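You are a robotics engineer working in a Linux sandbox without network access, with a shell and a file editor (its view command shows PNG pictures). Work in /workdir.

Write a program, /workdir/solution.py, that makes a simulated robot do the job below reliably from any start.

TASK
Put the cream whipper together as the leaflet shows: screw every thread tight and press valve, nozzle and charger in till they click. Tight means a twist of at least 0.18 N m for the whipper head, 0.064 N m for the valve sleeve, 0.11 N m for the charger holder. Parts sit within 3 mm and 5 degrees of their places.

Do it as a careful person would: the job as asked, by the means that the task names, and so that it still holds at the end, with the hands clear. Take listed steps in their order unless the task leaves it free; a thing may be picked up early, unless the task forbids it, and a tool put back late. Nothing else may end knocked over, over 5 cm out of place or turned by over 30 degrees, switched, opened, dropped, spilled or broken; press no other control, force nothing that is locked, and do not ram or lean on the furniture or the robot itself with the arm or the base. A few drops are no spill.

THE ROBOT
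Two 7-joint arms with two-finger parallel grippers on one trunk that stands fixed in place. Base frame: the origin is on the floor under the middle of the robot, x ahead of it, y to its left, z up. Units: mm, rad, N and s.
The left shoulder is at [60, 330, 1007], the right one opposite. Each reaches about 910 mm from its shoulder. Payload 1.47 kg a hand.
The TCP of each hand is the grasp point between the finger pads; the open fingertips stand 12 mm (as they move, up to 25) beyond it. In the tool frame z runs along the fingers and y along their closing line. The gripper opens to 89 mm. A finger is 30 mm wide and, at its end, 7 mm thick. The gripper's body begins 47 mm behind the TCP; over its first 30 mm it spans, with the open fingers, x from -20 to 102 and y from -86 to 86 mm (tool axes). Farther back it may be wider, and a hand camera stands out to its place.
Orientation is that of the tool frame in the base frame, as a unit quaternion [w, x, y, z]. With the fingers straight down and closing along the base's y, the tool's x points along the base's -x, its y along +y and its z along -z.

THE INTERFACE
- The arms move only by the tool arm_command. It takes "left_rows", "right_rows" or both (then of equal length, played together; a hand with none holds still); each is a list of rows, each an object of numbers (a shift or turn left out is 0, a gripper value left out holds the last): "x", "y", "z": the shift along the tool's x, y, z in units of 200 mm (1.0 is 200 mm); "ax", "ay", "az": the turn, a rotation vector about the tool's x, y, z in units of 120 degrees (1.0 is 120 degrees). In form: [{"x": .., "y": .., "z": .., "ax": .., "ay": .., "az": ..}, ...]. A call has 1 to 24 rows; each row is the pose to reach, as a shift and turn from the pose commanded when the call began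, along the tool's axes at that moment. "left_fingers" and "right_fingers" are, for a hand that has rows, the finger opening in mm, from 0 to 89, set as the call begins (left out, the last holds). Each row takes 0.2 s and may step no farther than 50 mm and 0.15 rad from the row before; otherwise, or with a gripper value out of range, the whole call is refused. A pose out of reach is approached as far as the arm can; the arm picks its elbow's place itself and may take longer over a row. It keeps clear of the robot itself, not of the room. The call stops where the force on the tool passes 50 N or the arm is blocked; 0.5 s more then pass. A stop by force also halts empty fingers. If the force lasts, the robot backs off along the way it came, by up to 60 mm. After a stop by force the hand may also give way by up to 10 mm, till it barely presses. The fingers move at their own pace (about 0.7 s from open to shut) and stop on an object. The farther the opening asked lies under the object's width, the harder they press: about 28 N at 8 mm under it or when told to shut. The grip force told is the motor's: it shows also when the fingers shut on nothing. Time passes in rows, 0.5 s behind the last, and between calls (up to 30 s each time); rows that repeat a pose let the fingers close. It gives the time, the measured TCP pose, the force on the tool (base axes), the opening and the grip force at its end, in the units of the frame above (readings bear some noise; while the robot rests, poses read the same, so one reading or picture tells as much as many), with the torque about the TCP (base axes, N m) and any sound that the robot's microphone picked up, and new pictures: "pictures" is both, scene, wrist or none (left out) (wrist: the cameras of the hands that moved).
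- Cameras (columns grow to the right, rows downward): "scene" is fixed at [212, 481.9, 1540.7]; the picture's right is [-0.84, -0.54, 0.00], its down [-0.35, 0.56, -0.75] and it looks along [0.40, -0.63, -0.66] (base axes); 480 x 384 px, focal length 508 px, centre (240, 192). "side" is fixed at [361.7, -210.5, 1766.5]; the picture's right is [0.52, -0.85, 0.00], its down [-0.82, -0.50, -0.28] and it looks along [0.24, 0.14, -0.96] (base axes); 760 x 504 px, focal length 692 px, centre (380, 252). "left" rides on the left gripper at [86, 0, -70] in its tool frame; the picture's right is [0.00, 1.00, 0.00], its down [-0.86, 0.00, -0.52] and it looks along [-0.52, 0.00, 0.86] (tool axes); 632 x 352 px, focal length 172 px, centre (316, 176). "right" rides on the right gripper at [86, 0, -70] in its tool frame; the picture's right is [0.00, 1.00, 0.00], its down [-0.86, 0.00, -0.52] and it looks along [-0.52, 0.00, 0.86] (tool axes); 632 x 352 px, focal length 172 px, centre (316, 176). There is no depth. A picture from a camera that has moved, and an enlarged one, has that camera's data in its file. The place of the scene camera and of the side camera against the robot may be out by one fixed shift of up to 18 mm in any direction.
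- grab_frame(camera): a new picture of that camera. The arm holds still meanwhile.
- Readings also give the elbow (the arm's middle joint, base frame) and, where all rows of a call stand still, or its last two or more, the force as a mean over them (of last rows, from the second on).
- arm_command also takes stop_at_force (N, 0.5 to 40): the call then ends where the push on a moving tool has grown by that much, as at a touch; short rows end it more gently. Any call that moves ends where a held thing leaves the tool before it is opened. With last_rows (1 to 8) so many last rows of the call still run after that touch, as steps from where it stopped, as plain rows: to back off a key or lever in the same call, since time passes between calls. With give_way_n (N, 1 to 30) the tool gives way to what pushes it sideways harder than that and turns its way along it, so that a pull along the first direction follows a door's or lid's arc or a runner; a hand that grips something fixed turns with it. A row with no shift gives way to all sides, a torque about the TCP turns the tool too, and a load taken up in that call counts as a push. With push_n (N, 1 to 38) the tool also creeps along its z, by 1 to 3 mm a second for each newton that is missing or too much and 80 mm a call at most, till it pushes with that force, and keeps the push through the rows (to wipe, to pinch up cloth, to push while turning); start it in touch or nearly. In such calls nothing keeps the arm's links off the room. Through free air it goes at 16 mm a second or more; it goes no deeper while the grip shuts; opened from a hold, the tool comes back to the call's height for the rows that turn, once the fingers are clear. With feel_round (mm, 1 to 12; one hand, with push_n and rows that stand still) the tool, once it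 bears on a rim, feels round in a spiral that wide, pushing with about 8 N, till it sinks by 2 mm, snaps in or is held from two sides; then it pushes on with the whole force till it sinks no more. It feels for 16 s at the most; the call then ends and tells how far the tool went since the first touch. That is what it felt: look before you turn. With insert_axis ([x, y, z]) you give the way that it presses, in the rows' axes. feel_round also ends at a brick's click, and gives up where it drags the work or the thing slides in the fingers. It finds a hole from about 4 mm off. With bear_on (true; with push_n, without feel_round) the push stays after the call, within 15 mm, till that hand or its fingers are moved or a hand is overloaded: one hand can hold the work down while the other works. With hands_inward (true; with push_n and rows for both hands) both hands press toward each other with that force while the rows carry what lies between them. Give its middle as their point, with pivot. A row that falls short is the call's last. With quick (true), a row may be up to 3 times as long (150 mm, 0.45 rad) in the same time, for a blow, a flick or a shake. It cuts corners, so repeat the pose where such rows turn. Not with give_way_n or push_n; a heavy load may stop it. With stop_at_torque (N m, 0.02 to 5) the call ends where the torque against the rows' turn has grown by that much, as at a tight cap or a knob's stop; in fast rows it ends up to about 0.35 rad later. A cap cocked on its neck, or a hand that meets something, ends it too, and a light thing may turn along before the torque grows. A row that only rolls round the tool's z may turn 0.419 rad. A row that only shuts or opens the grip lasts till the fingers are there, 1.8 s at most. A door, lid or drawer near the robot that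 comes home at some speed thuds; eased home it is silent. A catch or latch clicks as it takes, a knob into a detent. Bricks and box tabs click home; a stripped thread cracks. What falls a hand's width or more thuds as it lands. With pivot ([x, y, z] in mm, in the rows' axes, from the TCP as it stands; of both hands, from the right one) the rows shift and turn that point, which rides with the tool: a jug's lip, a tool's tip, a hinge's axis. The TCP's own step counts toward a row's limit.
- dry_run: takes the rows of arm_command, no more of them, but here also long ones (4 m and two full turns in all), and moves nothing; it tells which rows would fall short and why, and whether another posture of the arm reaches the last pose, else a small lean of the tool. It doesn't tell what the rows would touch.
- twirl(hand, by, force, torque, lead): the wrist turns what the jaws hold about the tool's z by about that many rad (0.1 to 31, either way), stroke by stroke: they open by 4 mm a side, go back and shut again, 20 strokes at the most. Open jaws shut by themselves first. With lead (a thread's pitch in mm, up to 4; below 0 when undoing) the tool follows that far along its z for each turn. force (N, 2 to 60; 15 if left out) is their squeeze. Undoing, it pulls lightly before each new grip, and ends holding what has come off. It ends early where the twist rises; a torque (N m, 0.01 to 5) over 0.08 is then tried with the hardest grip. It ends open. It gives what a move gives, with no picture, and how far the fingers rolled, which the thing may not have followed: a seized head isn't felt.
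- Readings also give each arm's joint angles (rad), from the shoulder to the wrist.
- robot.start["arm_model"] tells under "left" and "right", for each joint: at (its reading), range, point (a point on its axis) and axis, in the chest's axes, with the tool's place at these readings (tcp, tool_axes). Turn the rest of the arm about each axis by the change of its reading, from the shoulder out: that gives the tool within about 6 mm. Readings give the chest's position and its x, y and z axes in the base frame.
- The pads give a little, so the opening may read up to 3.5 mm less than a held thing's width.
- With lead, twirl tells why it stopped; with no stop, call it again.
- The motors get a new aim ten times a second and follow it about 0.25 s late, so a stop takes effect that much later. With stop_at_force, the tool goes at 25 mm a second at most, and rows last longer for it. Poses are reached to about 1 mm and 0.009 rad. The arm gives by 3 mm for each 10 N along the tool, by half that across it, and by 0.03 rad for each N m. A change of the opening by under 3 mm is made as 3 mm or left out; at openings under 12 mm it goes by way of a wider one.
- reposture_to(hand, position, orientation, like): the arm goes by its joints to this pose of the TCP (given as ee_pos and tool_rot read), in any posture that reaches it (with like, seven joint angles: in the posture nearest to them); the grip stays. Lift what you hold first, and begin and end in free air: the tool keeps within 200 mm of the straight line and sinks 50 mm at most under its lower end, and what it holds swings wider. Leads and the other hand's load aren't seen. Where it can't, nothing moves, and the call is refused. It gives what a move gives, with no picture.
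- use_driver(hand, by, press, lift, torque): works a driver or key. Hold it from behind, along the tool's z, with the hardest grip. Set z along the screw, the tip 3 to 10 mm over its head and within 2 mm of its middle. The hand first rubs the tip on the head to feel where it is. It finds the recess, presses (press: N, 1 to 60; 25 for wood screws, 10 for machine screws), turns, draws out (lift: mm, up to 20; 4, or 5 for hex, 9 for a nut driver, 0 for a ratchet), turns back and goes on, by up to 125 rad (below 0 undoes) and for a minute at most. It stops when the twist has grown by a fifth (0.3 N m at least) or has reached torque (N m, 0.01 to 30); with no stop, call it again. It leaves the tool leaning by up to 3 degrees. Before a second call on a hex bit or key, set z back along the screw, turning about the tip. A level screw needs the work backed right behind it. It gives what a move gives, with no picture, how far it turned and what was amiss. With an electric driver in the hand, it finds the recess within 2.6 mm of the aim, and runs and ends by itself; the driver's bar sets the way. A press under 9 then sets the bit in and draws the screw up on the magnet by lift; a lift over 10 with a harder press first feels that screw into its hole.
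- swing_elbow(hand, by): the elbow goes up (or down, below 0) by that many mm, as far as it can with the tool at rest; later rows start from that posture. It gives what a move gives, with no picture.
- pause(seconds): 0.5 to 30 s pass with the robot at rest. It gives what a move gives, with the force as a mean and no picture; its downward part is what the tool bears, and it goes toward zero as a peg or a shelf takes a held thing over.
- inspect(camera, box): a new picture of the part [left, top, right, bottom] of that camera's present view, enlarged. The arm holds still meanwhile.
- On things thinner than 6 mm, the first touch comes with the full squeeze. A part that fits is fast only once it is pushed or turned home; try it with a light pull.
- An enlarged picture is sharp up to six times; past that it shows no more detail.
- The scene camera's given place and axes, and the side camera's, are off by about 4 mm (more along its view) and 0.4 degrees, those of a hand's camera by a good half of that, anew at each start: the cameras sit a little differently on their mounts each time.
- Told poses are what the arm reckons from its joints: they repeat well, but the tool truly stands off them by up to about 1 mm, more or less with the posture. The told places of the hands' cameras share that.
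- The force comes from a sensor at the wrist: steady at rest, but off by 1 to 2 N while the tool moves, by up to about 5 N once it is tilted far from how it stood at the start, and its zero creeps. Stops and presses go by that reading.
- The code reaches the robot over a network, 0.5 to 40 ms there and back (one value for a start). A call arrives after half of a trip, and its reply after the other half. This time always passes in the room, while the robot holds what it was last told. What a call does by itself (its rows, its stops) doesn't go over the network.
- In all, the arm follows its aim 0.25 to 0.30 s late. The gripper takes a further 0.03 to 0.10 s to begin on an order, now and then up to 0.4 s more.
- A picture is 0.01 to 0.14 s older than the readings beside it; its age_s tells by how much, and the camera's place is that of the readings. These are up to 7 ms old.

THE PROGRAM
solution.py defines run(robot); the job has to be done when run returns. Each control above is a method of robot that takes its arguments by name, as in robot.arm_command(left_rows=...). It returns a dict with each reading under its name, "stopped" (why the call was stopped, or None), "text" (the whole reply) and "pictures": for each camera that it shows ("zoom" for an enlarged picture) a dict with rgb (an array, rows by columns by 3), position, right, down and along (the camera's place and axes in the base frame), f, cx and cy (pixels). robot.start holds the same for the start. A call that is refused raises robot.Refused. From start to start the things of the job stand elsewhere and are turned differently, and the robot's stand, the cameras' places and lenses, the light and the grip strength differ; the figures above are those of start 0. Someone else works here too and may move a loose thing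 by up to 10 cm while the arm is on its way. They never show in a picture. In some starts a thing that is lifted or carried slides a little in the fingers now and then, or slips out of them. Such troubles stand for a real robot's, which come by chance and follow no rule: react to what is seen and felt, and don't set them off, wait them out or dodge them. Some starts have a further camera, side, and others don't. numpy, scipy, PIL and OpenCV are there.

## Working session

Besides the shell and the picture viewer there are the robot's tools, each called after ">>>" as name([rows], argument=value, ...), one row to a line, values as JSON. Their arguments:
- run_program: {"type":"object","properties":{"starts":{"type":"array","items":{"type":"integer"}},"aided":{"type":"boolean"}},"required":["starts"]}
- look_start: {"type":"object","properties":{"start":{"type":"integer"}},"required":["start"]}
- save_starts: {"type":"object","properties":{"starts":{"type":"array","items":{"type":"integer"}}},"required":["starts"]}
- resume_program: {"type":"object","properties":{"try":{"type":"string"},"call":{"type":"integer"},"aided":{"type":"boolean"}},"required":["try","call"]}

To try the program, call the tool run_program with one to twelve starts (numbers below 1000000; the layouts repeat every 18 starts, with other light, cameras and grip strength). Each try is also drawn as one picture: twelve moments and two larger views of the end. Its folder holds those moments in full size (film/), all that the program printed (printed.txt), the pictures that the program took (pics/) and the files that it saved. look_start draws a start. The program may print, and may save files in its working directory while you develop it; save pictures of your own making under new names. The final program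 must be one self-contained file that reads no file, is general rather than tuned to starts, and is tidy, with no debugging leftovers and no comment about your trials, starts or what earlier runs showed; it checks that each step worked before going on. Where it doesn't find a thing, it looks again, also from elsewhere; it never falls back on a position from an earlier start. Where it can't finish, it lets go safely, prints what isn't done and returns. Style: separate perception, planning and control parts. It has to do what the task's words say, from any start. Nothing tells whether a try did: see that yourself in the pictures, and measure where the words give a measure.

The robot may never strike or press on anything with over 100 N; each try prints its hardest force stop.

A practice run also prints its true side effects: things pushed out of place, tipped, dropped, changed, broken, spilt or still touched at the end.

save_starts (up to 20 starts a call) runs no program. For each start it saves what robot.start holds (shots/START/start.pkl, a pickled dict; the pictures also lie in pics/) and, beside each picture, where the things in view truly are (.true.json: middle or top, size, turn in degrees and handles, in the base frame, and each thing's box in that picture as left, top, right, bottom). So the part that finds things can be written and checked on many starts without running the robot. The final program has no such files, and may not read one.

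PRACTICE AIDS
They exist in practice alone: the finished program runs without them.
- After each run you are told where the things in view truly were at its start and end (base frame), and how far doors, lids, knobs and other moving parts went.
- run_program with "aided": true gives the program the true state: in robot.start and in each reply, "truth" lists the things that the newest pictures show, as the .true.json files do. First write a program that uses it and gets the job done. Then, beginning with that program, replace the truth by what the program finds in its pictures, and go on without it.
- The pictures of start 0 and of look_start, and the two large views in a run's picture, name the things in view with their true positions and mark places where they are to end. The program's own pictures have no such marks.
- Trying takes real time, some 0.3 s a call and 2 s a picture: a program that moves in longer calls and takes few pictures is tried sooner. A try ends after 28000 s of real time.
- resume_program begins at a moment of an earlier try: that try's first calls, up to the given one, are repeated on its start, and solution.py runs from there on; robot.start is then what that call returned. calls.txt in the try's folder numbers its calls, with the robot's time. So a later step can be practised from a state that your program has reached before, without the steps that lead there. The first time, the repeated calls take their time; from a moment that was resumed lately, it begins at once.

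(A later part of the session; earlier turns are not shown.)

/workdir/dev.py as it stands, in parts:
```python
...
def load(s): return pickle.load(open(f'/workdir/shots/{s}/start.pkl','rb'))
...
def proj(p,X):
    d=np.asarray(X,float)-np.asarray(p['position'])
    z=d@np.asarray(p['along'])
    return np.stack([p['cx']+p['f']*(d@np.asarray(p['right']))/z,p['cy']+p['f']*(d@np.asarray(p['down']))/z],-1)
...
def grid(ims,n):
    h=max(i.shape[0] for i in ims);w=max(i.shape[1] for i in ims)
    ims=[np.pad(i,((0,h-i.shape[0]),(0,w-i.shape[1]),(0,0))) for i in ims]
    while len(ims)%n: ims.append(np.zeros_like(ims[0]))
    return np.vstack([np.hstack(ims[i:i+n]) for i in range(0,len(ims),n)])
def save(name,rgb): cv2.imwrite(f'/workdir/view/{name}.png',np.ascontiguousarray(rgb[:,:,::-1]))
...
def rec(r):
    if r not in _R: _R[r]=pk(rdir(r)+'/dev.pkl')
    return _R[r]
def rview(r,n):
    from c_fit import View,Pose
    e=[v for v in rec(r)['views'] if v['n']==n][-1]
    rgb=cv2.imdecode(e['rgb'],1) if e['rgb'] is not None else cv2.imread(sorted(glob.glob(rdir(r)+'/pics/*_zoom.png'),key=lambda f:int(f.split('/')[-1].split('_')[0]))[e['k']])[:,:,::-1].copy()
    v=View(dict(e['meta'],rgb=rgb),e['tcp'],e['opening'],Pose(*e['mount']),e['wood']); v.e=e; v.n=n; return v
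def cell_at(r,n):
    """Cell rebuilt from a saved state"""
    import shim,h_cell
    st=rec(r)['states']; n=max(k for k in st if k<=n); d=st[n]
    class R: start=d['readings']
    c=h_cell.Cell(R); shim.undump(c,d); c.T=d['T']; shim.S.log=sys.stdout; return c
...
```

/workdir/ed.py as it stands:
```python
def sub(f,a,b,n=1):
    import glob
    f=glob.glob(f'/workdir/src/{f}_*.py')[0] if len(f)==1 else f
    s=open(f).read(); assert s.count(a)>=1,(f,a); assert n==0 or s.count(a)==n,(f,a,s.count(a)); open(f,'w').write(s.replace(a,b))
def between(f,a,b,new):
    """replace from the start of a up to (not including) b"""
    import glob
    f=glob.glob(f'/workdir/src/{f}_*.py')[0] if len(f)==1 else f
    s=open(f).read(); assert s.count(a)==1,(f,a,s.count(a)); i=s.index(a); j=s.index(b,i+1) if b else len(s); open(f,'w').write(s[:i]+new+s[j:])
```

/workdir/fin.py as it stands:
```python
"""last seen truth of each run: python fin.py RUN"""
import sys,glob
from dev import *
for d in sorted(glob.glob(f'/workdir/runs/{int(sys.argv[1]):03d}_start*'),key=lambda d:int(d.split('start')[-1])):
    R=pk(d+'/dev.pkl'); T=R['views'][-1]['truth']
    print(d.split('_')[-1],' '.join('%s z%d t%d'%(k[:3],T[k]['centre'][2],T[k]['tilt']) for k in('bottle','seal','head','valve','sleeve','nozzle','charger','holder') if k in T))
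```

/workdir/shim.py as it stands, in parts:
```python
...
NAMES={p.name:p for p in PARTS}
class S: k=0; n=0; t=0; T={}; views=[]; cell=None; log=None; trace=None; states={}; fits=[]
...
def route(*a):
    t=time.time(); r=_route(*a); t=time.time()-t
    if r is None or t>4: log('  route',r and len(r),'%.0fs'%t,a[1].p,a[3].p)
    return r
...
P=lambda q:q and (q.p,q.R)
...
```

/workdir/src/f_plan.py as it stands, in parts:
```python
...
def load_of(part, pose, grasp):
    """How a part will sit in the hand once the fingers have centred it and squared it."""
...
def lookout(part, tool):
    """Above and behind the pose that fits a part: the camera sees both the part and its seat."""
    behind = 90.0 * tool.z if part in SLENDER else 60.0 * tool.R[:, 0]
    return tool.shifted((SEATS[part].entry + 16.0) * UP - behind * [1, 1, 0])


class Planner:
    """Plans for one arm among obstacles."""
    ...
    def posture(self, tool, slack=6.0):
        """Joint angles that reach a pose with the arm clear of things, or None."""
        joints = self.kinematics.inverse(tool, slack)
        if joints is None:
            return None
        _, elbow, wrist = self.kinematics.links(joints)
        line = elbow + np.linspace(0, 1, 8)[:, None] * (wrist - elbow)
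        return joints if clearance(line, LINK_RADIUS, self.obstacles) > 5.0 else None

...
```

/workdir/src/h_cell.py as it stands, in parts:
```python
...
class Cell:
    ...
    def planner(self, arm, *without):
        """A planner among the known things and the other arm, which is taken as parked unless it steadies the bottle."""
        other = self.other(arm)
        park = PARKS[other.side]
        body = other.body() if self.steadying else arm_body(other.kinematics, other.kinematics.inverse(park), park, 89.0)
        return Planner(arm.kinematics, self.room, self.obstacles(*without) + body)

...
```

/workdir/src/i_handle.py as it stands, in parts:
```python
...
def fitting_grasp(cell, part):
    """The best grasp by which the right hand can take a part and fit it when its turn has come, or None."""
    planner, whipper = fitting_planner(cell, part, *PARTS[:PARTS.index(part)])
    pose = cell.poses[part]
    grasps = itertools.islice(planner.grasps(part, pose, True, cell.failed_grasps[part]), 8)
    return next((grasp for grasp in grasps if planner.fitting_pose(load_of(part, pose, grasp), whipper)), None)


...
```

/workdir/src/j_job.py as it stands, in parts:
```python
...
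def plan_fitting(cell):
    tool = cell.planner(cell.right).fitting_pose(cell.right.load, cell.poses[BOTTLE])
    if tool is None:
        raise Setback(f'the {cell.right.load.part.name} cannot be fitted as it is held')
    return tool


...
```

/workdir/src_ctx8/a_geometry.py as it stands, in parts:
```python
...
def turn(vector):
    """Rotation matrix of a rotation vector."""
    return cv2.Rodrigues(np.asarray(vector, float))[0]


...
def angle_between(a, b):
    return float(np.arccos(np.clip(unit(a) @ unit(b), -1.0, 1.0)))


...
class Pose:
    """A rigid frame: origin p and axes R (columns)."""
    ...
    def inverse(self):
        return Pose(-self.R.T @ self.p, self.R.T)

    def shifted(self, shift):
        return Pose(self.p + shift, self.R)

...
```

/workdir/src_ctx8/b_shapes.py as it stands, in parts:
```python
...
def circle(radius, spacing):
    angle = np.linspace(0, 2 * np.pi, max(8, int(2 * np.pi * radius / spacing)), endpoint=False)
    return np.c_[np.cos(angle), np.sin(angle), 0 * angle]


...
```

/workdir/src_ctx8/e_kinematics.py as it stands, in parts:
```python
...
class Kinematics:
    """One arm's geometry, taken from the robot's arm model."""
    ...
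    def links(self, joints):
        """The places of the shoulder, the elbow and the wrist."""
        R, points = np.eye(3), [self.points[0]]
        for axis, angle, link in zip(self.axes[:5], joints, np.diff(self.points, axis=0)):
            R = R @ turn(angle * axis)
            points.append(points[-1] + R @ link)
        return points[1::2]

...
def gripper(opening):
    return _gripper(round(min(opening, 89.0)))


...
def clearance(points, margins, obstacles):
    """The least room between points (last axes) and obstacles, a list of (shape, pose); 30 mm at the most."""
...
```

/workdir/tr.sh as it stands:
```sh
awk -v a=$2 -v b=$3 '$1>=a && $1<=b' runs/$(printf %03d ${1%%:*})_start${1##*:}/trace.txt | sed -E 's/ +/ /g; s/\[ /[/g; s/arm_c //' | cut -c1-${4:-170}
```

```bash
cd /workdir; python fin.py 45 | cut -c1-200; for s in 56 57 58 59 60 61 62 63 64 65 66 67; do echo "== $s"; grep -E ">> (Setback|While|Not)|heard (thud|crack)|lower False|STOP" runs/045_start$s/log.txt | cut -c1-150; done
```

```text
start56 bot z848 t0 sea z913 t0 hea z920 t0 val z941 t0 sle z946 t0 noz z974 t1 cha z964 t1 hol z966 t0
start57 bot z848 t0 sea z913 t0 hea z920 t0 val z941 t0 sle z946 t0 noz z974 t1 cha z964 t1 hol z966 t0
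start58 bot z848 t0 sea z913 t0 hea z920 t0 val z941 t0 sle z946 t0 noz z974 t1 cha z966 t0 hol z966 t0
start59 bot z848 t0 sea z913 t0 hea z920 t0 val z941 t0 sle z946 t0 noz z974 t0 cha z964 t1 hol z966 t0
start60 bot z848 t0 sea z913 t0 hea z920 t0 val z941 t0 sle z946 t0 noz z974 t1 cha z964 t1 hol z966 t0
start61 bot z848 t0 sea z913 t0 hea z920 t0 val z941 t0 sle z946 t0 noz z974 t0 cha z964 t0 hol z966 t0
start62 bot z848 t0 sea z913 t0 hea z920 t0 val z941 t0 sle z946 t0 noz z975 t5 cha z964 t1 hol z966 t0
start63 bot z848 t0 sea z913 t0 hea z920 t0 val z941 t0 sle z946 t0 noz z975 t2 cha z964 t1 hol z966 t0
start64 bot z848 t0 sea z913 t0 hea z920 t0 val z941 t0 sle z946 t0 noz z974 t0 cha z964 t1 hol z966 t0
start65 bot z847 t0 sea z913 t0 hea z920 t0 val z941 t0 sle z946 t0 noz z974 t1 cha z964 t1 hol z966 t0
start66 bot z847 t0 sea z913 t0 hea z920 t0 val z941 t0 sle z946 t0 noz z974 t1 cha z963 t0 hol z794 t90
start67 bot z848 t0 sea z913 t0 hea z920 t0 val z941 t0 sle z946 t0 noz z974 t0 cha z964 t1 hol z966 t0
== 56
   93 #73   STOP stopped in row 2 (right hand): the held thing left the tool ['go', 'pick', 'move_bottle']
   94 #74 >> Setback: stopped in row 2 (right hand): the held thing left the tool.
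   96 #76   STOP stopped in row 1 (right hand): the held thing left the tool ['go', 'get_clear', 'recover']
  114 #89   STOP stopped in row 7 (right hand): the held thing left the tool ['travel', 'put_down', 'put_away']
  115 #90 >> Setback: stopped in row 7 (right hand): the held thing left the tool.
  135 #104   STOP stopped in row 8 (right hand): the held thing left the tool ['travel', 'put_down', 'put_away']
  137 #105 >> Setback: stopped in row 8 (right hand): the held thing left the tool.
  154 #117 >> Setback: the bottle is not where it was.
  193 #182 >> Setback: not found: bottle.
  228 #220 >> Setback: the bottle has slipped out of the fingers.
  230 #222   STOP stopped in row 1 (right hand): the held thing left the tool ['go', 'get_clear', 'recover']
  875 #601 >> Setback: the hand fell short of its goal.
  907 #618   STOP stopped in row 19 (right hand): the held thing left the tool ['travel', 'put_on', 'fit_next']
  908 #619 >> Setback: stopped in row 19 (right hand): the held thing left the tool.
 1027 #681   STOP stopped in row 6 (right hand): the held thing left the tool ['travel', 'put_on', 'fit_next']
 1028 #682 >> Setback: stopped in row 6 (right hand): the held thing left the tool.
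== 57
  198 #141   STOP stopped in row 9 (right hand): the held thing left the tool ['travel', 'put_down', 'relay']
  199 #142 >> Setback: stopped in row 9 (right hand): the held thing left the tool.
== 58
  626 #387   STOP stopped in row 15 (right hand): the force on the tool passed its limit at 50 N (the readings are from after th ['travel', 'put_on', 
  626 #387 >> Setback: stopped in row 15 (right hand): the force on the tool passed its limit at 50 N (the readings are from after the stop).
== 59
== 60
   89 #69   STOP stopped in row 7 (right hand): the held thing left the tool ['travel', 'put_down', 'put_away']
   90 #70 >> Setback: stopped in row 7 (right hand): the held thing left the tool.
  230 #154   STOP stopped in row 12 (left hand): the held thing left the tool ['travel', 'put_down', 'relay']
  231 #155 >> Setback: stopped in row 12 (left hand): the held thing left the tool.
  466 #282   STOP stopped in row 1 (left hand): the held thing left the tool ['touch', 'put_down', 'relay']
  468 #283 >> Setback: stopped in row 1 (left hand): the held thing left the tool.
== 61
  622 #386 >> Setback: the sleeve has moved.
== 62
  849 #494   STOP stopped in row 9 (right hand): the held thing left the tool ['travel', 'put_on', 'fit_next']
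  850 #495 >> Setback: stopped in row 9 (right hand): the held thing left the tool.
  948 #544 >> Setback: there is no free way for the hand.
 1016 #574 >> Setback: the hand fell short of its goal.
 1017 #575   STOP stopped in row 5 (right hand): the held thing left the tool ['go', 'get_clear', 'recover']
== 63
  233 #156 >> Setback: the nozzle has moved.
  525 #320   heard thud in ['grip', 'let_go', 'put_on']
== 64
== 65
  249 #167   STOP stopped in row 5 (right hand): the held thing left the tool ['travel', 'put_down', 'relay']
  250 #168 >> Setback: stopped in row 5 (right hand): the held thing left the tool.
  318 #208   STOP stopped in row 5 (right hand): the held thing left the tool ['touch', 'put_down', 'relay']
  892 #549   STOP stopped in row 17 (right hand): the held thing left the tool ['travel', 'put_on', 'fit_next']
  894 #550 >> Setback: stopped in row 17 (right hand): the held thing left the tool.
== 66
  228 #155 >> Setback: the fingers met something on their way to the nozzle.
  685 #413   STOP stopped in row 5 (right hand): the held thing left the tool ['travel', 'put_on', 'fit_next']
  687 #414 >> Setback: stopped in row 5 (right hand): the held thing left the tool.
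  728 #437 >> Setback: the sleeve cannot be grasped.
 1066 #629   STOP stopped in row 6 (right hand): the held thing left the tool ['travel', 'put_on', 'fit_next']
 1067 #630 >> Setback: stopped in row 6 (right hand): the held thing left the tool.
 1101 #647   STOP stopped in row 9 (right hand): the held thing left the tool ['travel', 'put_on', 'fit_next']
 1102 #648 >> Setback: stopped in row 9 (right hand): the held thing left the tool.
 1122 #659 >> Setback: the holder is not where it was.
 1200 #747 >> Setback: not found: holder.
 1251 #819 >> Setback: not found: holder.
 1305 #894 >> Setback: not found: holder.
 1356 #969 >> Setback: not found: holder.
== 67
  788 #475 >> Setback: the nozzle has moved.
```

```bash
cd /workdir; python lg.py 45 58 370 510 | cut -c1-170; ./tr.sh 45:58 382 392 220
```

```text
== 045_start58
373  see sleeve at [ 533.8 -351. 946. ] tilt1 az-96 ERR[-0.2 -0. -0. ] t0 s0.93 [370, 373]
373  whipper s0.70 head at [ 541.1 -367.1 920. ] tilt0 az-93 ERR[-0.9 -0.1 0. ] t0 dyaw2
373 >> The sleeve is fitted.
378  see nozzle at [587.7 -41.4 799. ] tilt90 az45 ERR[ 0.7 -0.4 1. ] t90 s1.07 [376, 378]
378 PICK right nozzle cost0.0 open31 lean0
382  confirm nozzle at [587.2 -40.9 799. ] tilt90 az44 ERR[0.2 0.1 1. ] t90
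386  holds w16.7 f21.4
387  STOP stopped in row 15 (right hand): the force on the tool passed its limit at 50 N (the readings are from after th ['travel', 'put_on', 'fit_next']
387 >> Setback: stopped in row 15 (right hand): the force on the tool passed its limit at 50 N (the readings are from after the stop).
387 PUT [ 648. -161. 789.]
396  see nozzle at [ 647.5 -160.5 789. ] tilt90 az2 ERR[-0.5 0.5 1. ] t90 s1.01 [394, 396]
396 PICK right nozzle cost0.0 open31 lean0
400  confirm nozzle at [ 647.6 -160.3 789. ] tilt90 az1 ERR[-0.4 0.7 1. ] t90
404  holds w16.3 f22.3
407  whipper s0.07 head at [ 541.1 -367.2 920. ] tilt0 az-93 ERR[0.1 1.8 0. ] t0 dyaw5
408  inhand s0.50 nozzle at [ 529.1 -440.5 998.6] tilt0 az87 ERR[ 0.1 -0.5 0.6] t0 moved [0.6 0.1 0.1] 0.1deg 408
411  heard snap in ['push', 'lower', 'put_on']
411  lower True off [ 1.3 -2.8 -0.8]
419  see nozzle at [ 533.5 -352.1 973.9] tilt2 az-93 ERR[-0.5 0.9 -0.1] t2 s0.94 [416, 419]
419  whipper s0.69 head at [ 540.1 -369.2 920. ] tilt0 az-100 ERR[0.1 0.8 0. ] t0 dyaw-1
419 >> The nozzle is fitted.
423  see charger at [540.4 -9.7 798.9] tilt90 az-90 ERR[-0.6 0.3 -0.1] t90 s1.11 [421, 423]
423 PICK right charger cost0.2 open31 lean0
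427  confirm charger at [540.5 -9.6 798.9] tilt90 az-91 ERR[-0.5 0.4 -0.1] t90
431  holds w17.7 f24.1
434  whipper s0.26 head at [ 540.8 -370.3 920. ] tilt0 az-100 ERR[ 0.8 -1.3 0. ] t0 dyaw-1
435  inhand s0.71 charger at [ 511.7 -472.5 988.7] tilt0 az170 ERR[-0.3 0.5 -0.3] t0 moved [-0.2 -0. 0.4] 0.0deg 435
438  heard snap in ['push', 'lower', 'put_on']
438  lower True off [ 0.1 0.8 -1.6]
447  see charger at [ 524.2 -383.2 965.2] tilt9 az-100 ERR[ 0.2 -0.2 -1.8] t8 s0.99 [444, 447]
447  whipper s0.67 head at [ 539.6 -369.9 920. ] tilt0 az-101 ERR[-0.4 0.1 0. ] t0 dyaw-1
447 >> The charger is fitted.
454  see holder at [ 607.9 -258.4 793.4] tilt90 az0 ERR[-0.1 0.6 -0.6] t90 s0.98 [449, 451, 454]
454 PICK right holder cost0.0 open40 lean0
457  confirm holder at [ 607.9 -258.3 793.4] tilt90 az0 ERR[-0.1 0.7 -0.6] t90
461  holds w26.4 f24.5
464  whipper s0.11 head at [ 539.5 -369.9 920. ] tilt0 az-101 ERR[-0.5 -0.9 0. ] t0 dyaw0
465  inhand s0.62 holder at [ 509.7 -470.6 1050.1] tilt0 az79 ERR[-0.3 0.4 -0.9] t0 moved [ 0.1 -0.1 0.1] 0.1deg 465
468  lower True off [0.7 0.6 5.8]
476  see holder at [ 528.2 -382.2 971.1] tilt0 az79 ERR[ 0.2 0.8 -0.9] t0 s1.07 [473, 476]
476  whipper s0.63 head at [ 539. -370.1 920. ] tilt0 az-103 ERR[-1. -0.1 -0. ] t0 dyaw-2
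476 SCREW holder
383 616.1 r go<pick<fit_next p[586.8 -40.9 853.6] b44 l0 dq0.20 F[-0.1 0. -0.1] Tz0.000 w31.2/0.0 
384 619.3 r touch<pick<fit_next p[587.3 -40.9 816.7] b44 l0 dq0.22 F[0.1 -0.2 0.1] Tz-0.010 w31.2/0.1 
385 620.5 r grip<pick<fit_next p[587.2 -40.8 816.5] b44 l0 dq0.22 F[0.4 -0.1 0. ] Tz-0.010 w16.7/22.0 
386 621.6 r go<pick<fit_next p[586.8 -41.6 841. ] b44 l0 dq0.23 F[0.3 0.3 -0.3] Tz-0.010 w16.7/21.4 
387 625.9 r travel<put_on<fit_next p[664.6 -178.1 863.6] b83 l68 dq0.23 F[1. -1. -0.6] Tz0.090 w16.7/21.8 the force on the tool passed its limit at 50 N (the reading 
388 630.5 r travel<put_down<put_away p[648.6 -160.1 830.6] b-0 l0 dq0.37 F[0.4 0.1 -0.6] Tz-0.010 w16.7/22.2 
389 633.4 r touch<put_down<put_away p[647.6 -160.3 807. ] b0 l0 dq0.35 F[0. 0. -0.7] Tz-0.010 w16.7/21.3 
390 634.4 r grip<let_go<put_down p[647.6 -160.3 807. ] b0 l0 dq0.35 F[0.2 0.1 -0.6] Tz0.000 w30.0/0.1 
391 635.8 r go<let_go<put_down p[647.8 -160.4 851.9] b0 l0 dq0.36 F[0. -0.3 -0.5] Tz-0.010 w30.0/0.1 
392 638.2 r travel<examine<fit_next p[625.1 -268.3 871.4] b16 l17 dq0.37 F[0.5 0.1 -0.1] Tz-0.020 w30.0/0.0 
```

```bash
cd /workdir; sed -n 1,154p src/e_kinematics.py; sed -n 20,84p shim.py
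```

```text
from d_find import *
# ---8<---
# ============================================================================ planning: arms and obstacles

class Kinematics:
    """One arm's geometry, taken from the robot's arm model."""

    def __init__(self, model, chest):
        self.limits = np.array(model['range'])
        frame, points, axes = Pose(chest.p, chest.R), [], []
        for point, axis, reading in zip(np.array(model['point']), unit(model['axis']), model['at']):
            points.append(frame(point))
            axes.append(frame.R @ axis)
            frame = frame * Pose([0, 0, 0]).turned(turn(-reading * axis), point)
        self.points, self.axes = np.array(points), np.array(axes)
        self.tool = frame * Pose(model['tcp'], np.array(model['tool_axes']).T)
        self.signs = np.sign(self.axes.sum(axis=1))
        self.shoulder = self.points[1]
        self.upper = (self.points[3] - self.points[1])[[0, 2]]
        self.fore = (self.points[5] - self.points[3])[[0, 2]]
        self.offset, _, self.length = (self.tool.p - self.points[5]) * [-1, 1, 1]

    def links(self, joints):
        """The places of the shoulder, the elbow and the wrist."""
        R, points = np.eye(3), [self.points[0]]
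        for axis, angle, link in zip(self.axes[:5], joints, np.diff(self.points, axis=0)):
            R = R @ turn(angle * axis)
            points.append(points[-1] + R @ link)
        return points[1::2]

    def forward(self, joints):
        """The tool's pose in a posture."""
        tool = self.tool
        for point, axis, angle in list(zip(self.points, self.axes, joints))[::-1]:
            tool = tool.turned(turn(angle * axis), point)
        return tool

    def _chain(self, pose, spin):
        """Joints for given angles of the last joint, with the elbow straight above the arm."""
        across = np.outer(np.cos(spin), -pose.R[:, 0]) + np.outer(np.sin(spin), pose.R[:, 1])
        wrist = pose.p - self.length * pose.z + self.offset * across - self.shoulder
        a, b = np.linalg.norm(self.upper), np.linalg.norm(self.fore)
        span = np.linalg.norm(wrist, axis=1)
        slope = np.arctan2(np.hypot(wrist[:, 0], wrist[:, 1]), wrist[:, 2])
        rise = np.arccos(np.clip((a * a + span ** 2 - b * b) / (2 * a * span), -1, 1))
        drop = np.arccos(np.clip((b * b + span ** 2 - a * a) / (2 * b * span), -1, 1))
        q1 = np.arctan2(wrist[:, 1], wrist[:, 0])
        q2 = slope - rise - np.arctan2(*self.upper)
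        pitch = slope + drop - np.arctan2(*self.fore)
        along = np.stack([np.sin(pitch) * np.cos(q1), np.sin(pitch) * np.sin(q1), np.cos(pitch)], 1)
        side = np.stack([-np.sin(q1), np.cos(q1), 0 * q1], 1)
        hinge = -np.outer(np.cos(spin), pose.R[:, 1]) - np.outer(np.sin(spin), pose.R[:, 0])
        below = np.stack([np.cos(pitch) * np.cos(q1), np.cos(pitch) * np.sin(q1), -np.sin(pitch)], 1)
        q5 = np.arctan2(-np.sum(hinge * below, 1), np.sum(hinge * side, 1))
        q6 = np.arctan2(-np.sum(along * across, 1), along @ pose.z)
        joints = np.stack([q1, q2, 0 * q1, pitch - q2, q5, q6, wrap(spin)], 1) * self.signs
        return joints, np.sum(hinge * along, 1), a + b - span

    def inverse(self, pose, slack=4.0, margin=0.04):
        """The elbow-up posture with the least twisted wrist that reaches the pose, or None."""
        spin = np.linspace(-np.pi, np.pi, 49)
        _, miss, _ = self._chain(pose, spin)
        i = np.flatnonzero(miss[:-1] * miss[1:] <= 0)
        if not len(i):
            return None
        roots = spin[i] + (spin[1] - spin[0]) * miss[i] / (miss[i] - miss[i + 1] + 1e-12)
        joints, _, spare = self._chain(pose, roots)
        good = (spare > slack) & (np.abs(joints[:, 5]) > 0.25) & (np.abs(joints[:, 4]) < 2.0)
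        good &= np.all((joints > self.limits[:, 0] + margin) & (joints < self.limits[:, 1] - margin), 1)
        return joints[good][np.argmin(np.abs(joints[good, 4]))] if good.any() else None


class Gripper(Shape):
    """The hand at one opening, with the points and margins by which it is kept clear of things."""

    def __init__(self, opening):
        half, tip = opening / 2, finger_tip(opening)
        knuckle = [np.interp(opening, (0, 20, 40, 89), ends) for ends in ((44, 54, 62, 79), (-45, -51, -56, -78))]
        pieces = [(Block('black', (-22, -54, -90), (22, 54, -47)), 14.0, 3.0),
                  (Block('black', (-38, -53, -160), (38, 53, -90)), 20.0, 4.0),
                  (Block('black', (-58, -15, -125), (-30, 15, -80)), 15.0, 3.0),
                  (Block('black', (60, -22, -104), (110, 22, -67)), 12.0, 2.0),
                  (rod('white', (0, 0, -160), (0, 0, -270), 46.0), 25.0, 6.0)]
        for side in (1, -1):
            pieces += [(Block('black', (-15, side * half, tip - 40), (15, side * (half + 7.5), tip)), 5.0, 0.0),
                       (Block('black', (-8, side * (half + 7), tip - 45), (8, side * (half + 13), tip - 9)), 7.0, 0.0),
                       (rod('black', (0, side * (half + 9), tip - 44), (0, side * knuckle[0], knuckle[1]), 9.0), 9.0, 1.0)]
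        super().__init__('gripper', *(solid for solid, _, _ in pieces))
        skins = [solid.surface(spacing) for solid, spacing, _ in pieces]
        self.skin = np.vstack(skins)
        self.margins = np.concatenate([np.full(len(skin), piece[2]) for skin, piece in zip(skins, pieces)])

    def distance(self, points):
        """As an obstacle, the hand is given a berth."""
        return super().distance(points) - 4.0


@functools.lru_cache(maxsize=None)
def _gripper(opening):
    return Gripper(opening)


def gripper(opening):
    return _gripper(round(min(opening, 89.0)))


LINK_RADIUS = 52.0
ARM_BERTH = 102.0


def arm_body(kinematics, joints, tool, opening, berth=ARM_BERTH):
    """An arm as an obstacle, with the berth that the robot wants round its links."""
    line = kinematics.links(joints)
    rods = [rod('white', a - 40.0 * unit(b - a), b + 40.0 * unit(b - a), berth) for a, b in zip(line, line[1:])]
    return [(gripper(opening), tool), (Shape('arm', *rods), Pose([0, 0, 0]))]


class Room:
    """The table, the scale and the leaflet along its back and whatever stands to its left, as one obstacle."""

    hub, span = np.zeros(3), np.inf

    def __init__(self, front, left, scale, leaflet):
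        self.front, self.left, self.scale, self.leaflet = front, left, scale, leaflet
        self.table = Shape('table', Block('wood', (front, -1000, TABLE - 60), (1200, left, TABLE)))
        self.beside = Block('white', (front + 70, left + 85, 0), (2000, 2000, 2500))

    def back_row(self, points):
        depth, across, height = np.moveaxis(self.leaflet.local(points) + [4.0, 0.0, -8.0], -1, 0)
        leaflet = np.maximum(np.maximum(-depth, 0.5 * height - 0.866 * depth), across - LEAFLET_HALF_WIDTH - 4.0)
        return np.minimum(SCALE.distance(self.scale.local(points)), leaflet)

    def inset(self, points):
        """How far points lie inside the table's free top, seen from above."""
        low = points[..., :3] * [1, 1, 0] + (TABLE + 14.0) * UP
        return np.min([low[..., 0] - self.front, self.left - low[..., 1], self.back_row(low)], axis=0)

    def may_hold(self, points):
        return self.inset(points) > -12.0

    def distance(self, points):
        return np.minimum(np.minimum(self.table.distance(points), self.beside.distance(points)), self.back_row(points))


def clearance(points, margins, obstacles):
    """The least room between points (last axes) and obstacles, a list of (shape, pose); 30 mm at the most."""
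    flat, margins = points.reshape(-1, 3), np.broadcast_to(margins, points.shape[:-1]).ravel()
    room, squares, reach = np.full(len(flat), 30.0), np.einsum('ij,ij->i', flat, flat), margins.max() + 30.0
    for shape, pose in obstacles:
        hub = pose(shape.hub)
        near = np.flatnonzero(squares - flat @ (2 * hub) < (shape.span + reach) ** 2 - hub @ hub)
        if len(near):
            room[near] = np.minimum(room[near], shape.distance(pose.local(flat[near])) - margins[near])
    return room.reshape(points.shape[:-1]).min(axis=-1)
    except Setback as e: print('REFUSED',name,e,file=S.trace,flush=True); raise
    S.k+=name=='inspect'; S.n+=1; S.t=r.get('t',S.t)
    for t in r.get('truth') or []: S.T[t['name'].split()[-1]]=dict(t,n=S.n)
    a.readings.pop('truth',None)
    if name!='inspect':
        q=a.kinematics.inverse(a.pose,0.,0.); dq=np.abs(a.joints-q).max() if q is not None else 9
        print('%d %.1f %s %s %s p%s b%.0f l%.0f dq%.2f F%s Tz%.3f w%.1f/%.1f %s %s %s'%(S.n,S.t,a.side[0],name[:5],'<'.join(who),a.pose.p,np.degrees(azimuth(a.pose.R[:,1]))+90,np.degrees(angle_between(a.pose.z,-UP)),dq,a.reading('force'),a.reading('ft_torque')[2],a.opening,a.reading('grip_force'),(r['stopped'] or '').split('):')[-1].split(';')[0][:60],r.get('heard') or '',[v for k,v in r.items() if 'first touch' in k] or ''),file=S.trace,flush=True)
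    if r.get('heard'): log('  heard',r['heard'],'in',who)
    if r.get('stopped') and not any(w in r['stopped'] for w in('as much as was asked','torque grew','it sank')): log('  STOP',r['stopped'].split(';')[0][:110],who)
    return r
G.Arm.call=call
_view=G.Arm.view
def view(a,p):
    v=_view(a,p); v.n=S.n
    S.views.append(dict(n=S.n,k=S.k-1,side=a.side,tcp=a.pose.p,opening=a.opening,mount=(a.mount.p,a.mount.R),wood=a.wood,truth=dict(S.T),
        meta={k:x for k,x in p.items() if k!='rgb'},rgb=cv2.imencode('.png',p['rgb'])[1] if p['rgb'].shape[1]>700 else None,who=sys._getframe(2).f_code.co_name,
        poses={k.name:(q.p,q.R) for k,q in S.cell.poses.items()},load=a.load and (a.load.part.name,a.load.held.p,a.load.held.R)))
    return v
G.Arm.view=view
def centre(part,pose): return pose(part.middle+([0,9,6] if part is HEAD else 0))
def err(part,pose):
    t=S.T.get(part.name); c=centre(part,pose); tilt=np.degrees(angle_between(pose.z,UP))
    s='%s at %s tilt%.0f az%.0f'%(part.name,c,tilt,np.degrees(azimuth(pose.z if tilt>45 else pose.R[:,0])))
    if t and S.n-t['n']<25:
        s+=' ERR%s t%s'%(c-t['centre'],t['tilt'])
        if part is HEAD: s+=' dyaw%.0f'%np.degrees(wrap(azimuth(pose.R[:,0])-np.radians(t['yaw'])))
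    return s
def wrapf(n,after=None,before=None):
    f=getattr(J,n)
    def w(*a,**k):
        if before: before(*a)
        r=f(*a,**k)
        if after: after(r,*a)
        return r
    patch(n,w)
def rec(r,cell,part,views,reach):
    log('  see',*([err(part,r.pose),'s%.2f'%r.support] if r else [part.name,'NONE']),[v.n for v in views])
    S.fits.append(('see',part.name,[v.n for v in views],r and (r.pose.p,r.pose.R)))
wrapf('recognise',rec)
wrapf('survey',lambda r,c:[log('  survey',err(p,q)) for p,q in c.poses.items()]+[log('  room',c.room.front,c.room.left,c.room.scale.p,c.room.leaflet.p,c.board.p)],lambda c:log('SURVEY'))
wrapf('confirm',lambda r,c,a,p,v:log('  confirm',err(p,c.poses[p])))
def sw(r,c,*a):
    q=c.poses[BOTTLE]; log('  whipper s%.2f'%r,err(HEAD,c.poses[HEAD]) if HEAD in c.fitted else err(BOTTLE,q))
wrapf('sight_whipper',sw)
def fh(r,part,held,view):
    log('  inhand s%.2f'%r.support,err(part,view.tool*r.pose),'moved',r.pose(part.middle)-held(part.middle),'%.1fdeg'%np.degrees(angle_between(r.pose.z,held.z)),view.n)
wrapf('find_in_hand',fh)
wrapf('pick',lambda r,c,a,p,g,v:log('  holds w%.1f f%.1f'%(a.opening,a.reading('grip_force'))),lambda c,a,p,g,v:log('PICK',a.side,p.name,'cost%.1f open%.0f lean%.0f'%(g.cost,g.opening,np.degrees(angle_between(g.tool.z,-UP)))))
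wrapf('put_down',None,lambda c,a,rest:log('PUT',rest(a.load.part.middle)))
wrapf('steady_bottle',lambda r,c:log('  steady w%.1f f%.1f'%(c.left.opening,c.left.reading('grip_force')),c.site.place),lambda c:log('STEADY'))
wrapf('lower',lambda r,c,tool:log('  lower',r,'off',c.right.pose.p-tool.p))
wrapf('press',None,lambda c,p:log('PRESS',p.name)); wrapf('screw',None,lambda c,p:(log('SCREW',p.name),TW.clear()))
_tw=G.Arm.twist; TW=[]
def tw(a): TW.append(_tw(a)); return TW[-1]
G.Arm.twist=tw
def st(r,a,thread,zero):
    log('  stroke',r,' '.join('%.0f'%(1000*(x-zero)) for x in TW[1:])); del TW[1:]
wrapf('tighten',st); wrapf('swivel',None,lambda c,a:log('PRESS swivel %.2f'%a)); wrapf('square',None,lambda c,p:log('PRESS square'))
_route=Planner.route
def route(*a):
    t=time.time(); r=_route(*a); t=time.time()-t
    if r is None or t>4: log('  route',r and len(r),'%.0fs'%t,a[1].p,a[3].p)
    return r
Planner.route=route
P=lambda q:q and (q.p,q.R)
```

```bash
cd /workdir; cat > t9.py <<'EOF'
from dev import *
from j_job import *
import shim,io
r='045_start58'; c=cell_at(r,380); shim.S.log=io.StringIO()
v=rview(r,382); part=NOZZLE; a=c.right
c.poses={shim.NAMES[k]:Pose(*q) for k,q in v.e['poses'].items()}
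g=fitting_grasp(c,part); a.load=load_of(part,c.poses.pop(part),g); a.aim=g.tool.shifted(24*UP); print(a.aim.p)
j=a.kinematics.inverse(a.aim); goal=lookout(part,plan_fitting(c)); P=c.planner(a)
legs=P.route(a.aim,j,goal,16.7,a.load); print(np.array(legs))
poses=[]
for leg in legs: poses+=Planner.leg(*leg,25.); poses.append(poses[-1])
print(c.poses[BOTTLE].p,{p.name:q.p for p,q in c.poses.items() if p not in c.fitted},c.room.front,c.room.leaflet.p)
for i,p in enumerate(poses[:22]):
    q=a.kinematics.inverse(p,0); L=a.kinematics.links(q); h=gripper(16.7)
    gaps={s.name if hasattr(s,'name') else 'room':round(float(clearance(p(h.skin),h.margins,[(s,o)])),0) for s,o in P.obstacles}
    print(i+1,p.p.round(0),'l%.0f'%np.degrees(angle_between(p.z,-UP)),q,'wrist',L[2].round(0),{k:x for k,x in gaps.items() if x<30})
EOF
python t9.py; grep -n "^387\|^386" runs/045_start58/calls.txt; ls runs/045_start58 runs/045_start58/film
```

```text
[587.7 -41.4 840.7]
[[[ 587.7  -41.4  840.7   -0.     0.     0.     0.8]
  [ 688.  -218.3  869.     1.6   -0.1    0.     1.5]]

 [[ 688.  -218.3  869.     1.6   -0.1    0.     1.5]
  [ 608.  -428.3  869.     1.6   -0.1    0.     1.5]]

 [[ 608.  -428.3  869.     1.6   -0.1    0.     1.5]
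  [ 527.7 -458.3  998.     1.6   -0.1    0.     1.5]]]
[ 532.1 -366.7  780. ] {'charger': array([541.1,  22. , 798.9]), 'holder': array([ 570.7, -258.2,  793.4])} 448.0 [ 755.2 -252.5  780. ]
1 [594. -52. 842.] l5 [ 0.5  0.5  0.   1.7  0.1  0.9 -0.4] wrist [ 522. -103. 1085.] {'board': 25.0}
2 [599. -62. 844.] l11 [ 0.4  0.5  0.   1.7  0.2  0.8 -0.6] wrist [ 524. -127. 1082.] {'board': 25.0}
3 [605. -73. 846.] l16 [ 0.4  0.5  0.   1.8  0.4  0.8 -0.8] wrist [ 527. -149. 1079.] {'board': 26.0}
4 [611. -83. 847.] l21 [ 0.3  0.5  0.   1.8  0.5  0.8 -1. ] wrist [ 531. -171. 1076.] {'board': 26.0}
5 [617. -93. 849.] l26 [ 0.3  0.5  0.   1.8  0.6  0.8 -1.2] wrist [ 536. -193. 1073.] {'board': 27.0}
6 [ 623. -104.  851.] l32 [ 0.2  0.5  0.   1.8  0.8  0.8 -1.3] wrist [ 543. -215. 1070.] {'board': 29.0}
7 [ 629. -114.  852.] l37 [ 0.2  0.5  0.   1.8  0.9  0.9 -1.5] wrist [ 551. -239. 1065.] {}
8 [ 635. -125.  854.] l42 [ 0.1  0.5  0.   1.8  1.   0.9 -1.6] wrist [ 559. -263. 1058.] {}
9 [ 641. -135.  856.] l48 [ 0.1  0.6  0.   1.7  1.   1.  -1.8] wrist [ 567. -288. 1050.] {}
10 [ 647. -145.  857.] l53 [ 0.   0.6  0.   1.7  1.1  1.1 -1.9] wrist [ 575. -313. 1040.] {}
11 [ 653. -156.  859.] l58 [-0.   0.7 -0.   1.7  1.2  1.2 -2. ] wrist [ 583. -338. 1029.] {}
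12 [ 658. -166.  861.] l64 [-0.1  0.7 -0.   1.6  1.2  1.3 -2.1] wrist [ 591. -362. 1015.] {}
13 [ 664. -177.  862.] l69 [-0.1  0.8 -0.   1.6  1.3  1.4 -2.1] wrist [ 598. -385.  999.] {'head': 28.0, 'gripper': 27.0}
14 [ 670. -187.  864.] l74 [-0.1  0.8 -0.   1.5  1.3  1.4 -2.2] wrist [ 604. -407.  982.] {'holder': 28.0, 'gripper': 28.0}
15 [ 676. -198.  866.] l79 [-0.2  0.9 -0.   1.5  1.4  1.5 -2.3] wrist [ 611. -427.  964.] {'holder': 28.0}
16 [ 682. -208.  867.] l85 [-0.2  1.  -0.   1.4  1.4  1.6 -2.3] wrist [ 617. -446.  944.] {}
17 [ 688. -218.  869.] l90 [-0.2  1.  -0.   1.3  1.4  1.7 -2.4] wrist [ 622. -462.  923.] {'room': 28.0}
18 [ 688. -218.  869.] l90 [-0.2  1.  -0.   1.3  1.4  1.7 -2.4] wrist [ 622. -462.  923.] {'room': 28.0}
19 [ 679. -242.  869.] l90 [-0.3  1.  -0.   1.3  1.4  1.7 -2.4] wrist [ 614. -486.  923.] {'room': 28.0}
20 [ 670. -265.  869.] l90 [-0.3  1.  -0.   1.3  1.4  1.8 -2.4] wrist [ 605. -509.  924.] {'room': 28.0, 'head': 28.0}
21 [ 661. -288.  869.] l90 [-0.4  1.  -0.   1.3  1.3  1.8 -2.4] wrist [ 597. -532.  924.] {'room': 28.0, 'head': 21.0, 'gripper': 29.0}
22 [ 652. -312.  869.] l90 [-0.4  1.  -0.   1.3  1.3  1.8 -2.4] wrist [ 588. -556.  924.] {'room': 28.0, 'head': 23.0, 'gripper': 21.0}
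386:386 621.6 s arm_command
387:387 625.9 s arm_command
runs/045_start58:
calls.txt
dev.pkl
film
film.png
log.txt
pics
printed.txt
solution.py
trace.txt

runs/045_start58/film:
00_0s.png
01_44s.png
02_87s.png
03_113s.png
04_165s.png
05_208s.png
06_290s.png
07_366s.png
08_509s.png
09_633s.png
10_841s.png
11_915s.png
```

```bash
cd /workdir; cat > t10.py <<'EOF'
from dev import *
from j_job import *
S=load(0); chest=Pose(S['chest position'],np.array(S['chest axes']).T)
ims=[]
for cam in ('scene','side'):
    p=S['pictures'][cam]; im=cv2.resize(p['rgb'],None,fx=1.5 if cam=='scene' else 1.1,fy=1.5 if cam=='scene' else 1.1); k=im.shape[1]/p['rgb'].shape[1]
    for side in ('left','right'):
        K=Kinematics(S['arm_model'][side],chest); q=np.array(S[side+'_joint angles']); R=np.eye(3)
        for ax,an in zip(K.axes[:5],q): R=R@turn(an*ax)
        L=K.links(q); h=R@K.axes[5]; print(side,K.axes.round(1).tolist(),K.upper,K.fore,K.offset,K.length,h)
        for t,col in ((0,(255,255,0)),(50,(255,0,0)),(100,(255,0,0)),(130,(255,0,0)),(-50,(0,0,255)),(-100,(0,0,255)),(-130,(0,0,255))):
            u=proj(p,L[2]+t*h)*k; cv2.circle(im,tuple(int(x) for x in u),4,col,-1)
        for t in np.linspace(0,1,8): u=proj(p,L[1]+t*(L[2]-L[1]))*k; cv2.circle(im,tuple(int(x) for x in u),2,(0,255,0),-1)
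    ims.append(im)
save('a',grid(ims,2))
EOF
python t10.py
```

```text
left [[0.0, 0.0, -1.0], [0.0, 1.0, 0.0], [-0.0, 0.0, -1.0], [0.0, 1.0, 0.0], [-0.0, 0.0, -1.0], [0.0, 1.0, -0.0], [-0.0, -0.0, -1.0]] [ 52.51 292.96] [-77.49 342.51] 76.0160651333697 246.8591888365297 [0.62 0.79 0.  ]
right [[0.0, 0.0, 1.0], [0.0, 1.0, 0.0], [0.0, 0.0, 1.0], [0.0, 1.0, -0.0], [0.0, -0.0, 1.0], [-0.0, 1.0, -0.0], [0.0, 0.0, 1.0]] [ 52.54 293.02] [-77.51 342.47] 75.87853260684511 246.8573047090449 [-0.68  0.74 -0.  ]
left [[0.0, 0.0, -1.0], [0.0, 1.0, 0.0], [-0.0, 0.0, -1.0], [0.0, 1.0, 0.0], [-0.0, 0.0, -1.0], [0.0, 1.0, -0.0], [-0.0, -0.0, -1.0]] [ 52.51 292.96] [-77.49 342.51] 76.0160651333697 246.8591888365297 [0.62 0.79 0.  ]
right [[0.0, 0.0, 1.0], [0.0, 1.0, 0.0], [0.0, 0.0, 1.0], [0.0, 1.0, -0.0], [0.0, -0.0, 1.0], [-0.0, 1.0, -0.0], [0.0, 0.0, 1.0]] [ 52.54 293.02] [-77.51 342.47] 75.87853260684511 246.8573047090449 [-0.68  0.74 -0.  ]
```

View /workdir/view/a.png

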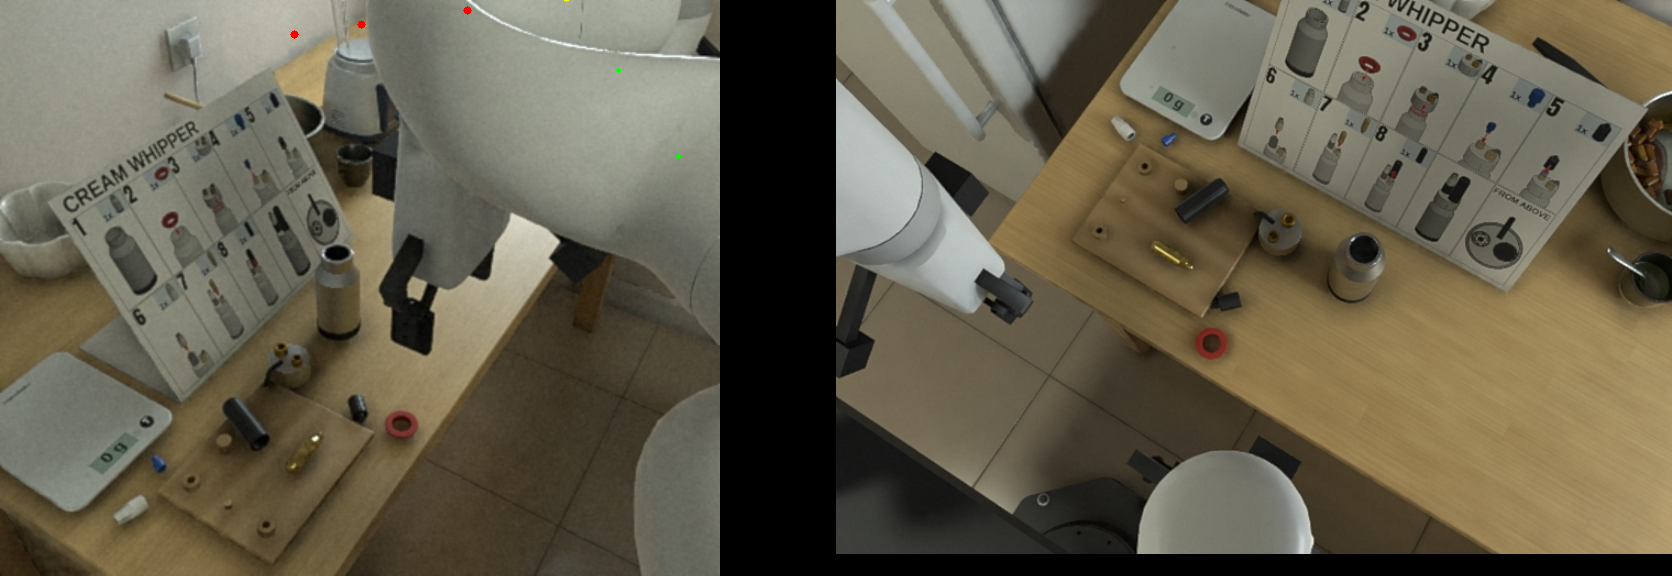

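```bash
cd /workdir; python - <<'EOF'
from dev import *
import glob
fs=['runs/045_start58/film/09_633s.png']+sorted(glob.glob('runs/045_start66/film/*.png'))[7:10]
print(fs,cv2.imread(fs[0]).shape)
save('a',grid([cv2.resize(cv2.imread(f)[:,:,::-1],None,fx=.75,fy=.75) for f in fs],2))
EOF
```

```text
['runs/045_start58/film/09_633s.png', 'runs/045_start66/film/07_720s.png', 'runs/045_start66/film/08_843s.png', 'runs/045_start66/film/09_990s.png'] (400, 640, 3)
```

View /workdir/view/a.png

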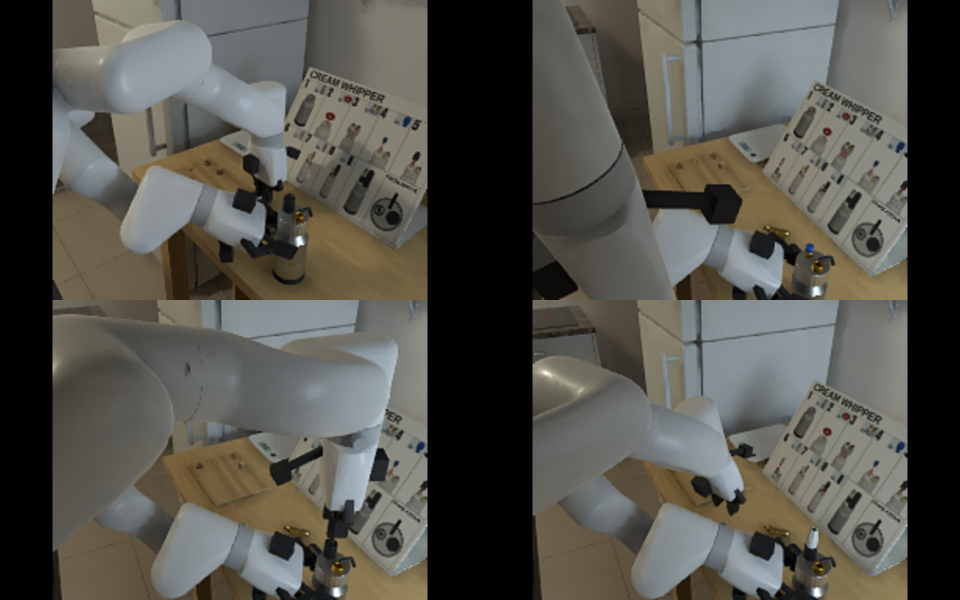

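```bash
cd /workdir; cat > e5.py <<'EOF'
from ed import *
sub('e','"""The places of the shoulder, the elbow and the wrist."""','"""The places of the shoulder, the elbow, the wrist and the forearm\'s end, which bulges out beside the wrist."""')
sub('e',"        return points[1::2]\n","        return points[1::2] + [points[-1] - 50.0 * self.signs[0] * R @ self.axes[5]]\n")
sub('e',"    line = kinematics.links(joints)\n","    line = kinematics.links(joints)[:3]\n")
sub('f','''        _, elbow, wrist = self.kinematics.links(joints)
        line = elbow + np.linspace(0, 1, 8)[:, None] * (wrist - elbow)
''','''        _, elbow, wrist, end = self.kinematics.links(joints)
        line = np.vstack([np.linspace(elbow, wrist, 8), np.linspace((elbow + wrist) / 2, end, 5)])
''')
EOF
python e5.py; python t9.py | head -12; ./tr.sh 45:58 436 446 220; python - <<'EOF'
from dev import *
r='045_start58'
for e in rec(r)['views']:
    if 433<=e['n']<=480: t=e['truth']['charger']; print(e['n'],t['centre'],t['tilt'],t['n'])
EOF
grep -h "see charger" runs/04[345]_start*/log.txt | grep " 9[56][0-9]\.[0-9]*\]\| 9[56][0-9]\. *\]" | sed 's/.*\(9[56][0-9]\.[0-9 ]\)\] \(tilt[0-9]*\).*ERR\[\(.*\)\] \(t[0-9]*\).*/\1 \2 \3 \4/' | awk '{print $1,$2,$5,$6}' | tr '\n' ';'
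```

```text
[587.7 -41.4 840.7]
[[[ 587.7  -41.4  840.7   -0.     0.     0.     0.8]
  [ 688.  -288.3  841.    -0.     0.     0.     0.8]]

 [[ 688.  -288.3  841.    -0.     0.     0.     0.8]
  [ 608.  -428.3  869.     1.6   -0.1    0.     1.5]]

 [[ 608.  -428.3  869.     1.6   -0.1    0.     1.5]
  [ 527.7 -458.3  998.     1.6   -0.1    0.     1.5]]]
[ 532.1 -366.7  780. ] {'charger': array([541.1,  22. , 798.9]), 'holder': array([ 570.7, -258.2,  793.4])} 448.0 [ 755.2 -252.5  780. ]
1 [597. -64. 841.] l0 [ 0.5  0.6  0.   1.6 -0.   0.9 -0.3] wrist [ 529.  -98. 1088.] {'board': 26.0}
2 [606. -86. 841.] l0 [ 0.4  0.6  0.   1.6 -0.   0.9 -0.4] wrist [ 536. -117. 1088.] {'board': 26.0}
436 719.8 r go<put_on<fit_next p[526.2 -401.3 982.5] b80 l90 dq1.35 F[0.5 -1.3 -0.8] Tz0.010 w17.7/23.7 
437 721.8 r touch<lower<put_on p[526.5 -399.8 976.1] b80 l90 dq1.34 F[0.4 -0.4 -0.4] Tz-0.050 w17.7/22.8 the force on the tool changed by as much as was asked 
438 725.2 r push<lower<put_on p[526.4 -400.6 966.9] b80 l91 dq1.32 F[0. -1.1 0.4] Tz-0.030 w17.7/24.0 it sank and bears again, or is held from two sides snap [[-0.2, -0.3, -6.7]]
439 726.2 r grip<let_go<put_on p[526.4 -400.7 966.9] b80 l91 dq1.32 F[0. -1. -0.4] Tz-0.070 w29.6/0.1 
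440 727.6 r go<let_go<put_on p[518.7 -445. 965.7] b80 l91 dq1.29 F[0.2 -0.7 -0.9] Tz-0.050 w29.6/0.0 
441 732.8 r travel<examine<fit_next p[465.9 -476.1 1046.1] b-6 l17 dq2.41 F[0.1 0. 0. ] Tz-0.030 w29.6/0.1 
442 734.0 r swing straighten<travel<examine p[466.1 -476. 1045.8] b-6 l17 dq2.74 F[0. 0.1 0.3] Tz-0.030 w29.6/0.0 
443 738.4 r repos reposture<straighten<travel p[465.6 -475.7 1046.2] b-7 l17 dq0.00 F[-0.3 0.2 -0.1] Tz-0.040 w29.6/0.0 
445 740.2 r travel<examine<fit_next p[421.4 -276.6 1039. ] b-7 l17 dq0.41 F[-0.1 0.3 0. ] Tz-0.030 w29.6/0.1 
446 741.4 r repos reposture<straighten<travel p[421.7 -276.4 1039. ] b-7 l17 dq0.01 F[-0.1 0. 0.2] Tz-0.020 w29.6/0.0 
434 [511.0, -473.0, 989.0] 0 434
435 [512.0, -473.0, 989.0] 0 435
444 [525.0, -384.0, 967.0] 8 444
447 [524.0, -383.0, 967.0] 8 447
449 [525.0, -383.0, 967.0] 8 449
451 [525.0, -383.0, 967.0] 8 451
454 [525.0, -383.0, 967.0] 8 454
457 [525.0, -383.0, 967.0] 8 457
464 [525.0, -383.0, 967.0] 7 464
465 [525.0, -383.0, 967.0] 7 465
473 [528.0, -383.0, 967.0] 1 473
476 [528.0, -383.0, 967.0] 1 476
962.8 tilt3 -1.2 t2;961.7 tilt2 -2.3 t2;961.4 tilt8 -3.6 t9;963.1 tilt1 -0.9 t1;963.3 tilt1 -0.7 t1;963.5 tilt2 -0.5 t2;961.2 tilt2 -2.8 t2;960.6 tilt1 -2.4 t1;962.1 tilt1 -1.9 t1;963.5 tilt1 0.5 t1;962.1 tilt1 -1.9 t1;963.4 tilt1 -0.6 t1;965.2 tilt9 -1.8 t8;962.8 tilt2 -1.2 t2;960.7 tilt1 -2.3 t1;963.3 tilt2 -0.7 t1;962.9 tilt0 -1.1 t2;962.3 tilt3 -1.7 t3;962.1 tilt3 -1.9 t1;963.1 tilt2 -0.9 t2;963.3 tilt1 0.3 t0;962.4 tilt1 -1.6 t1;
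```

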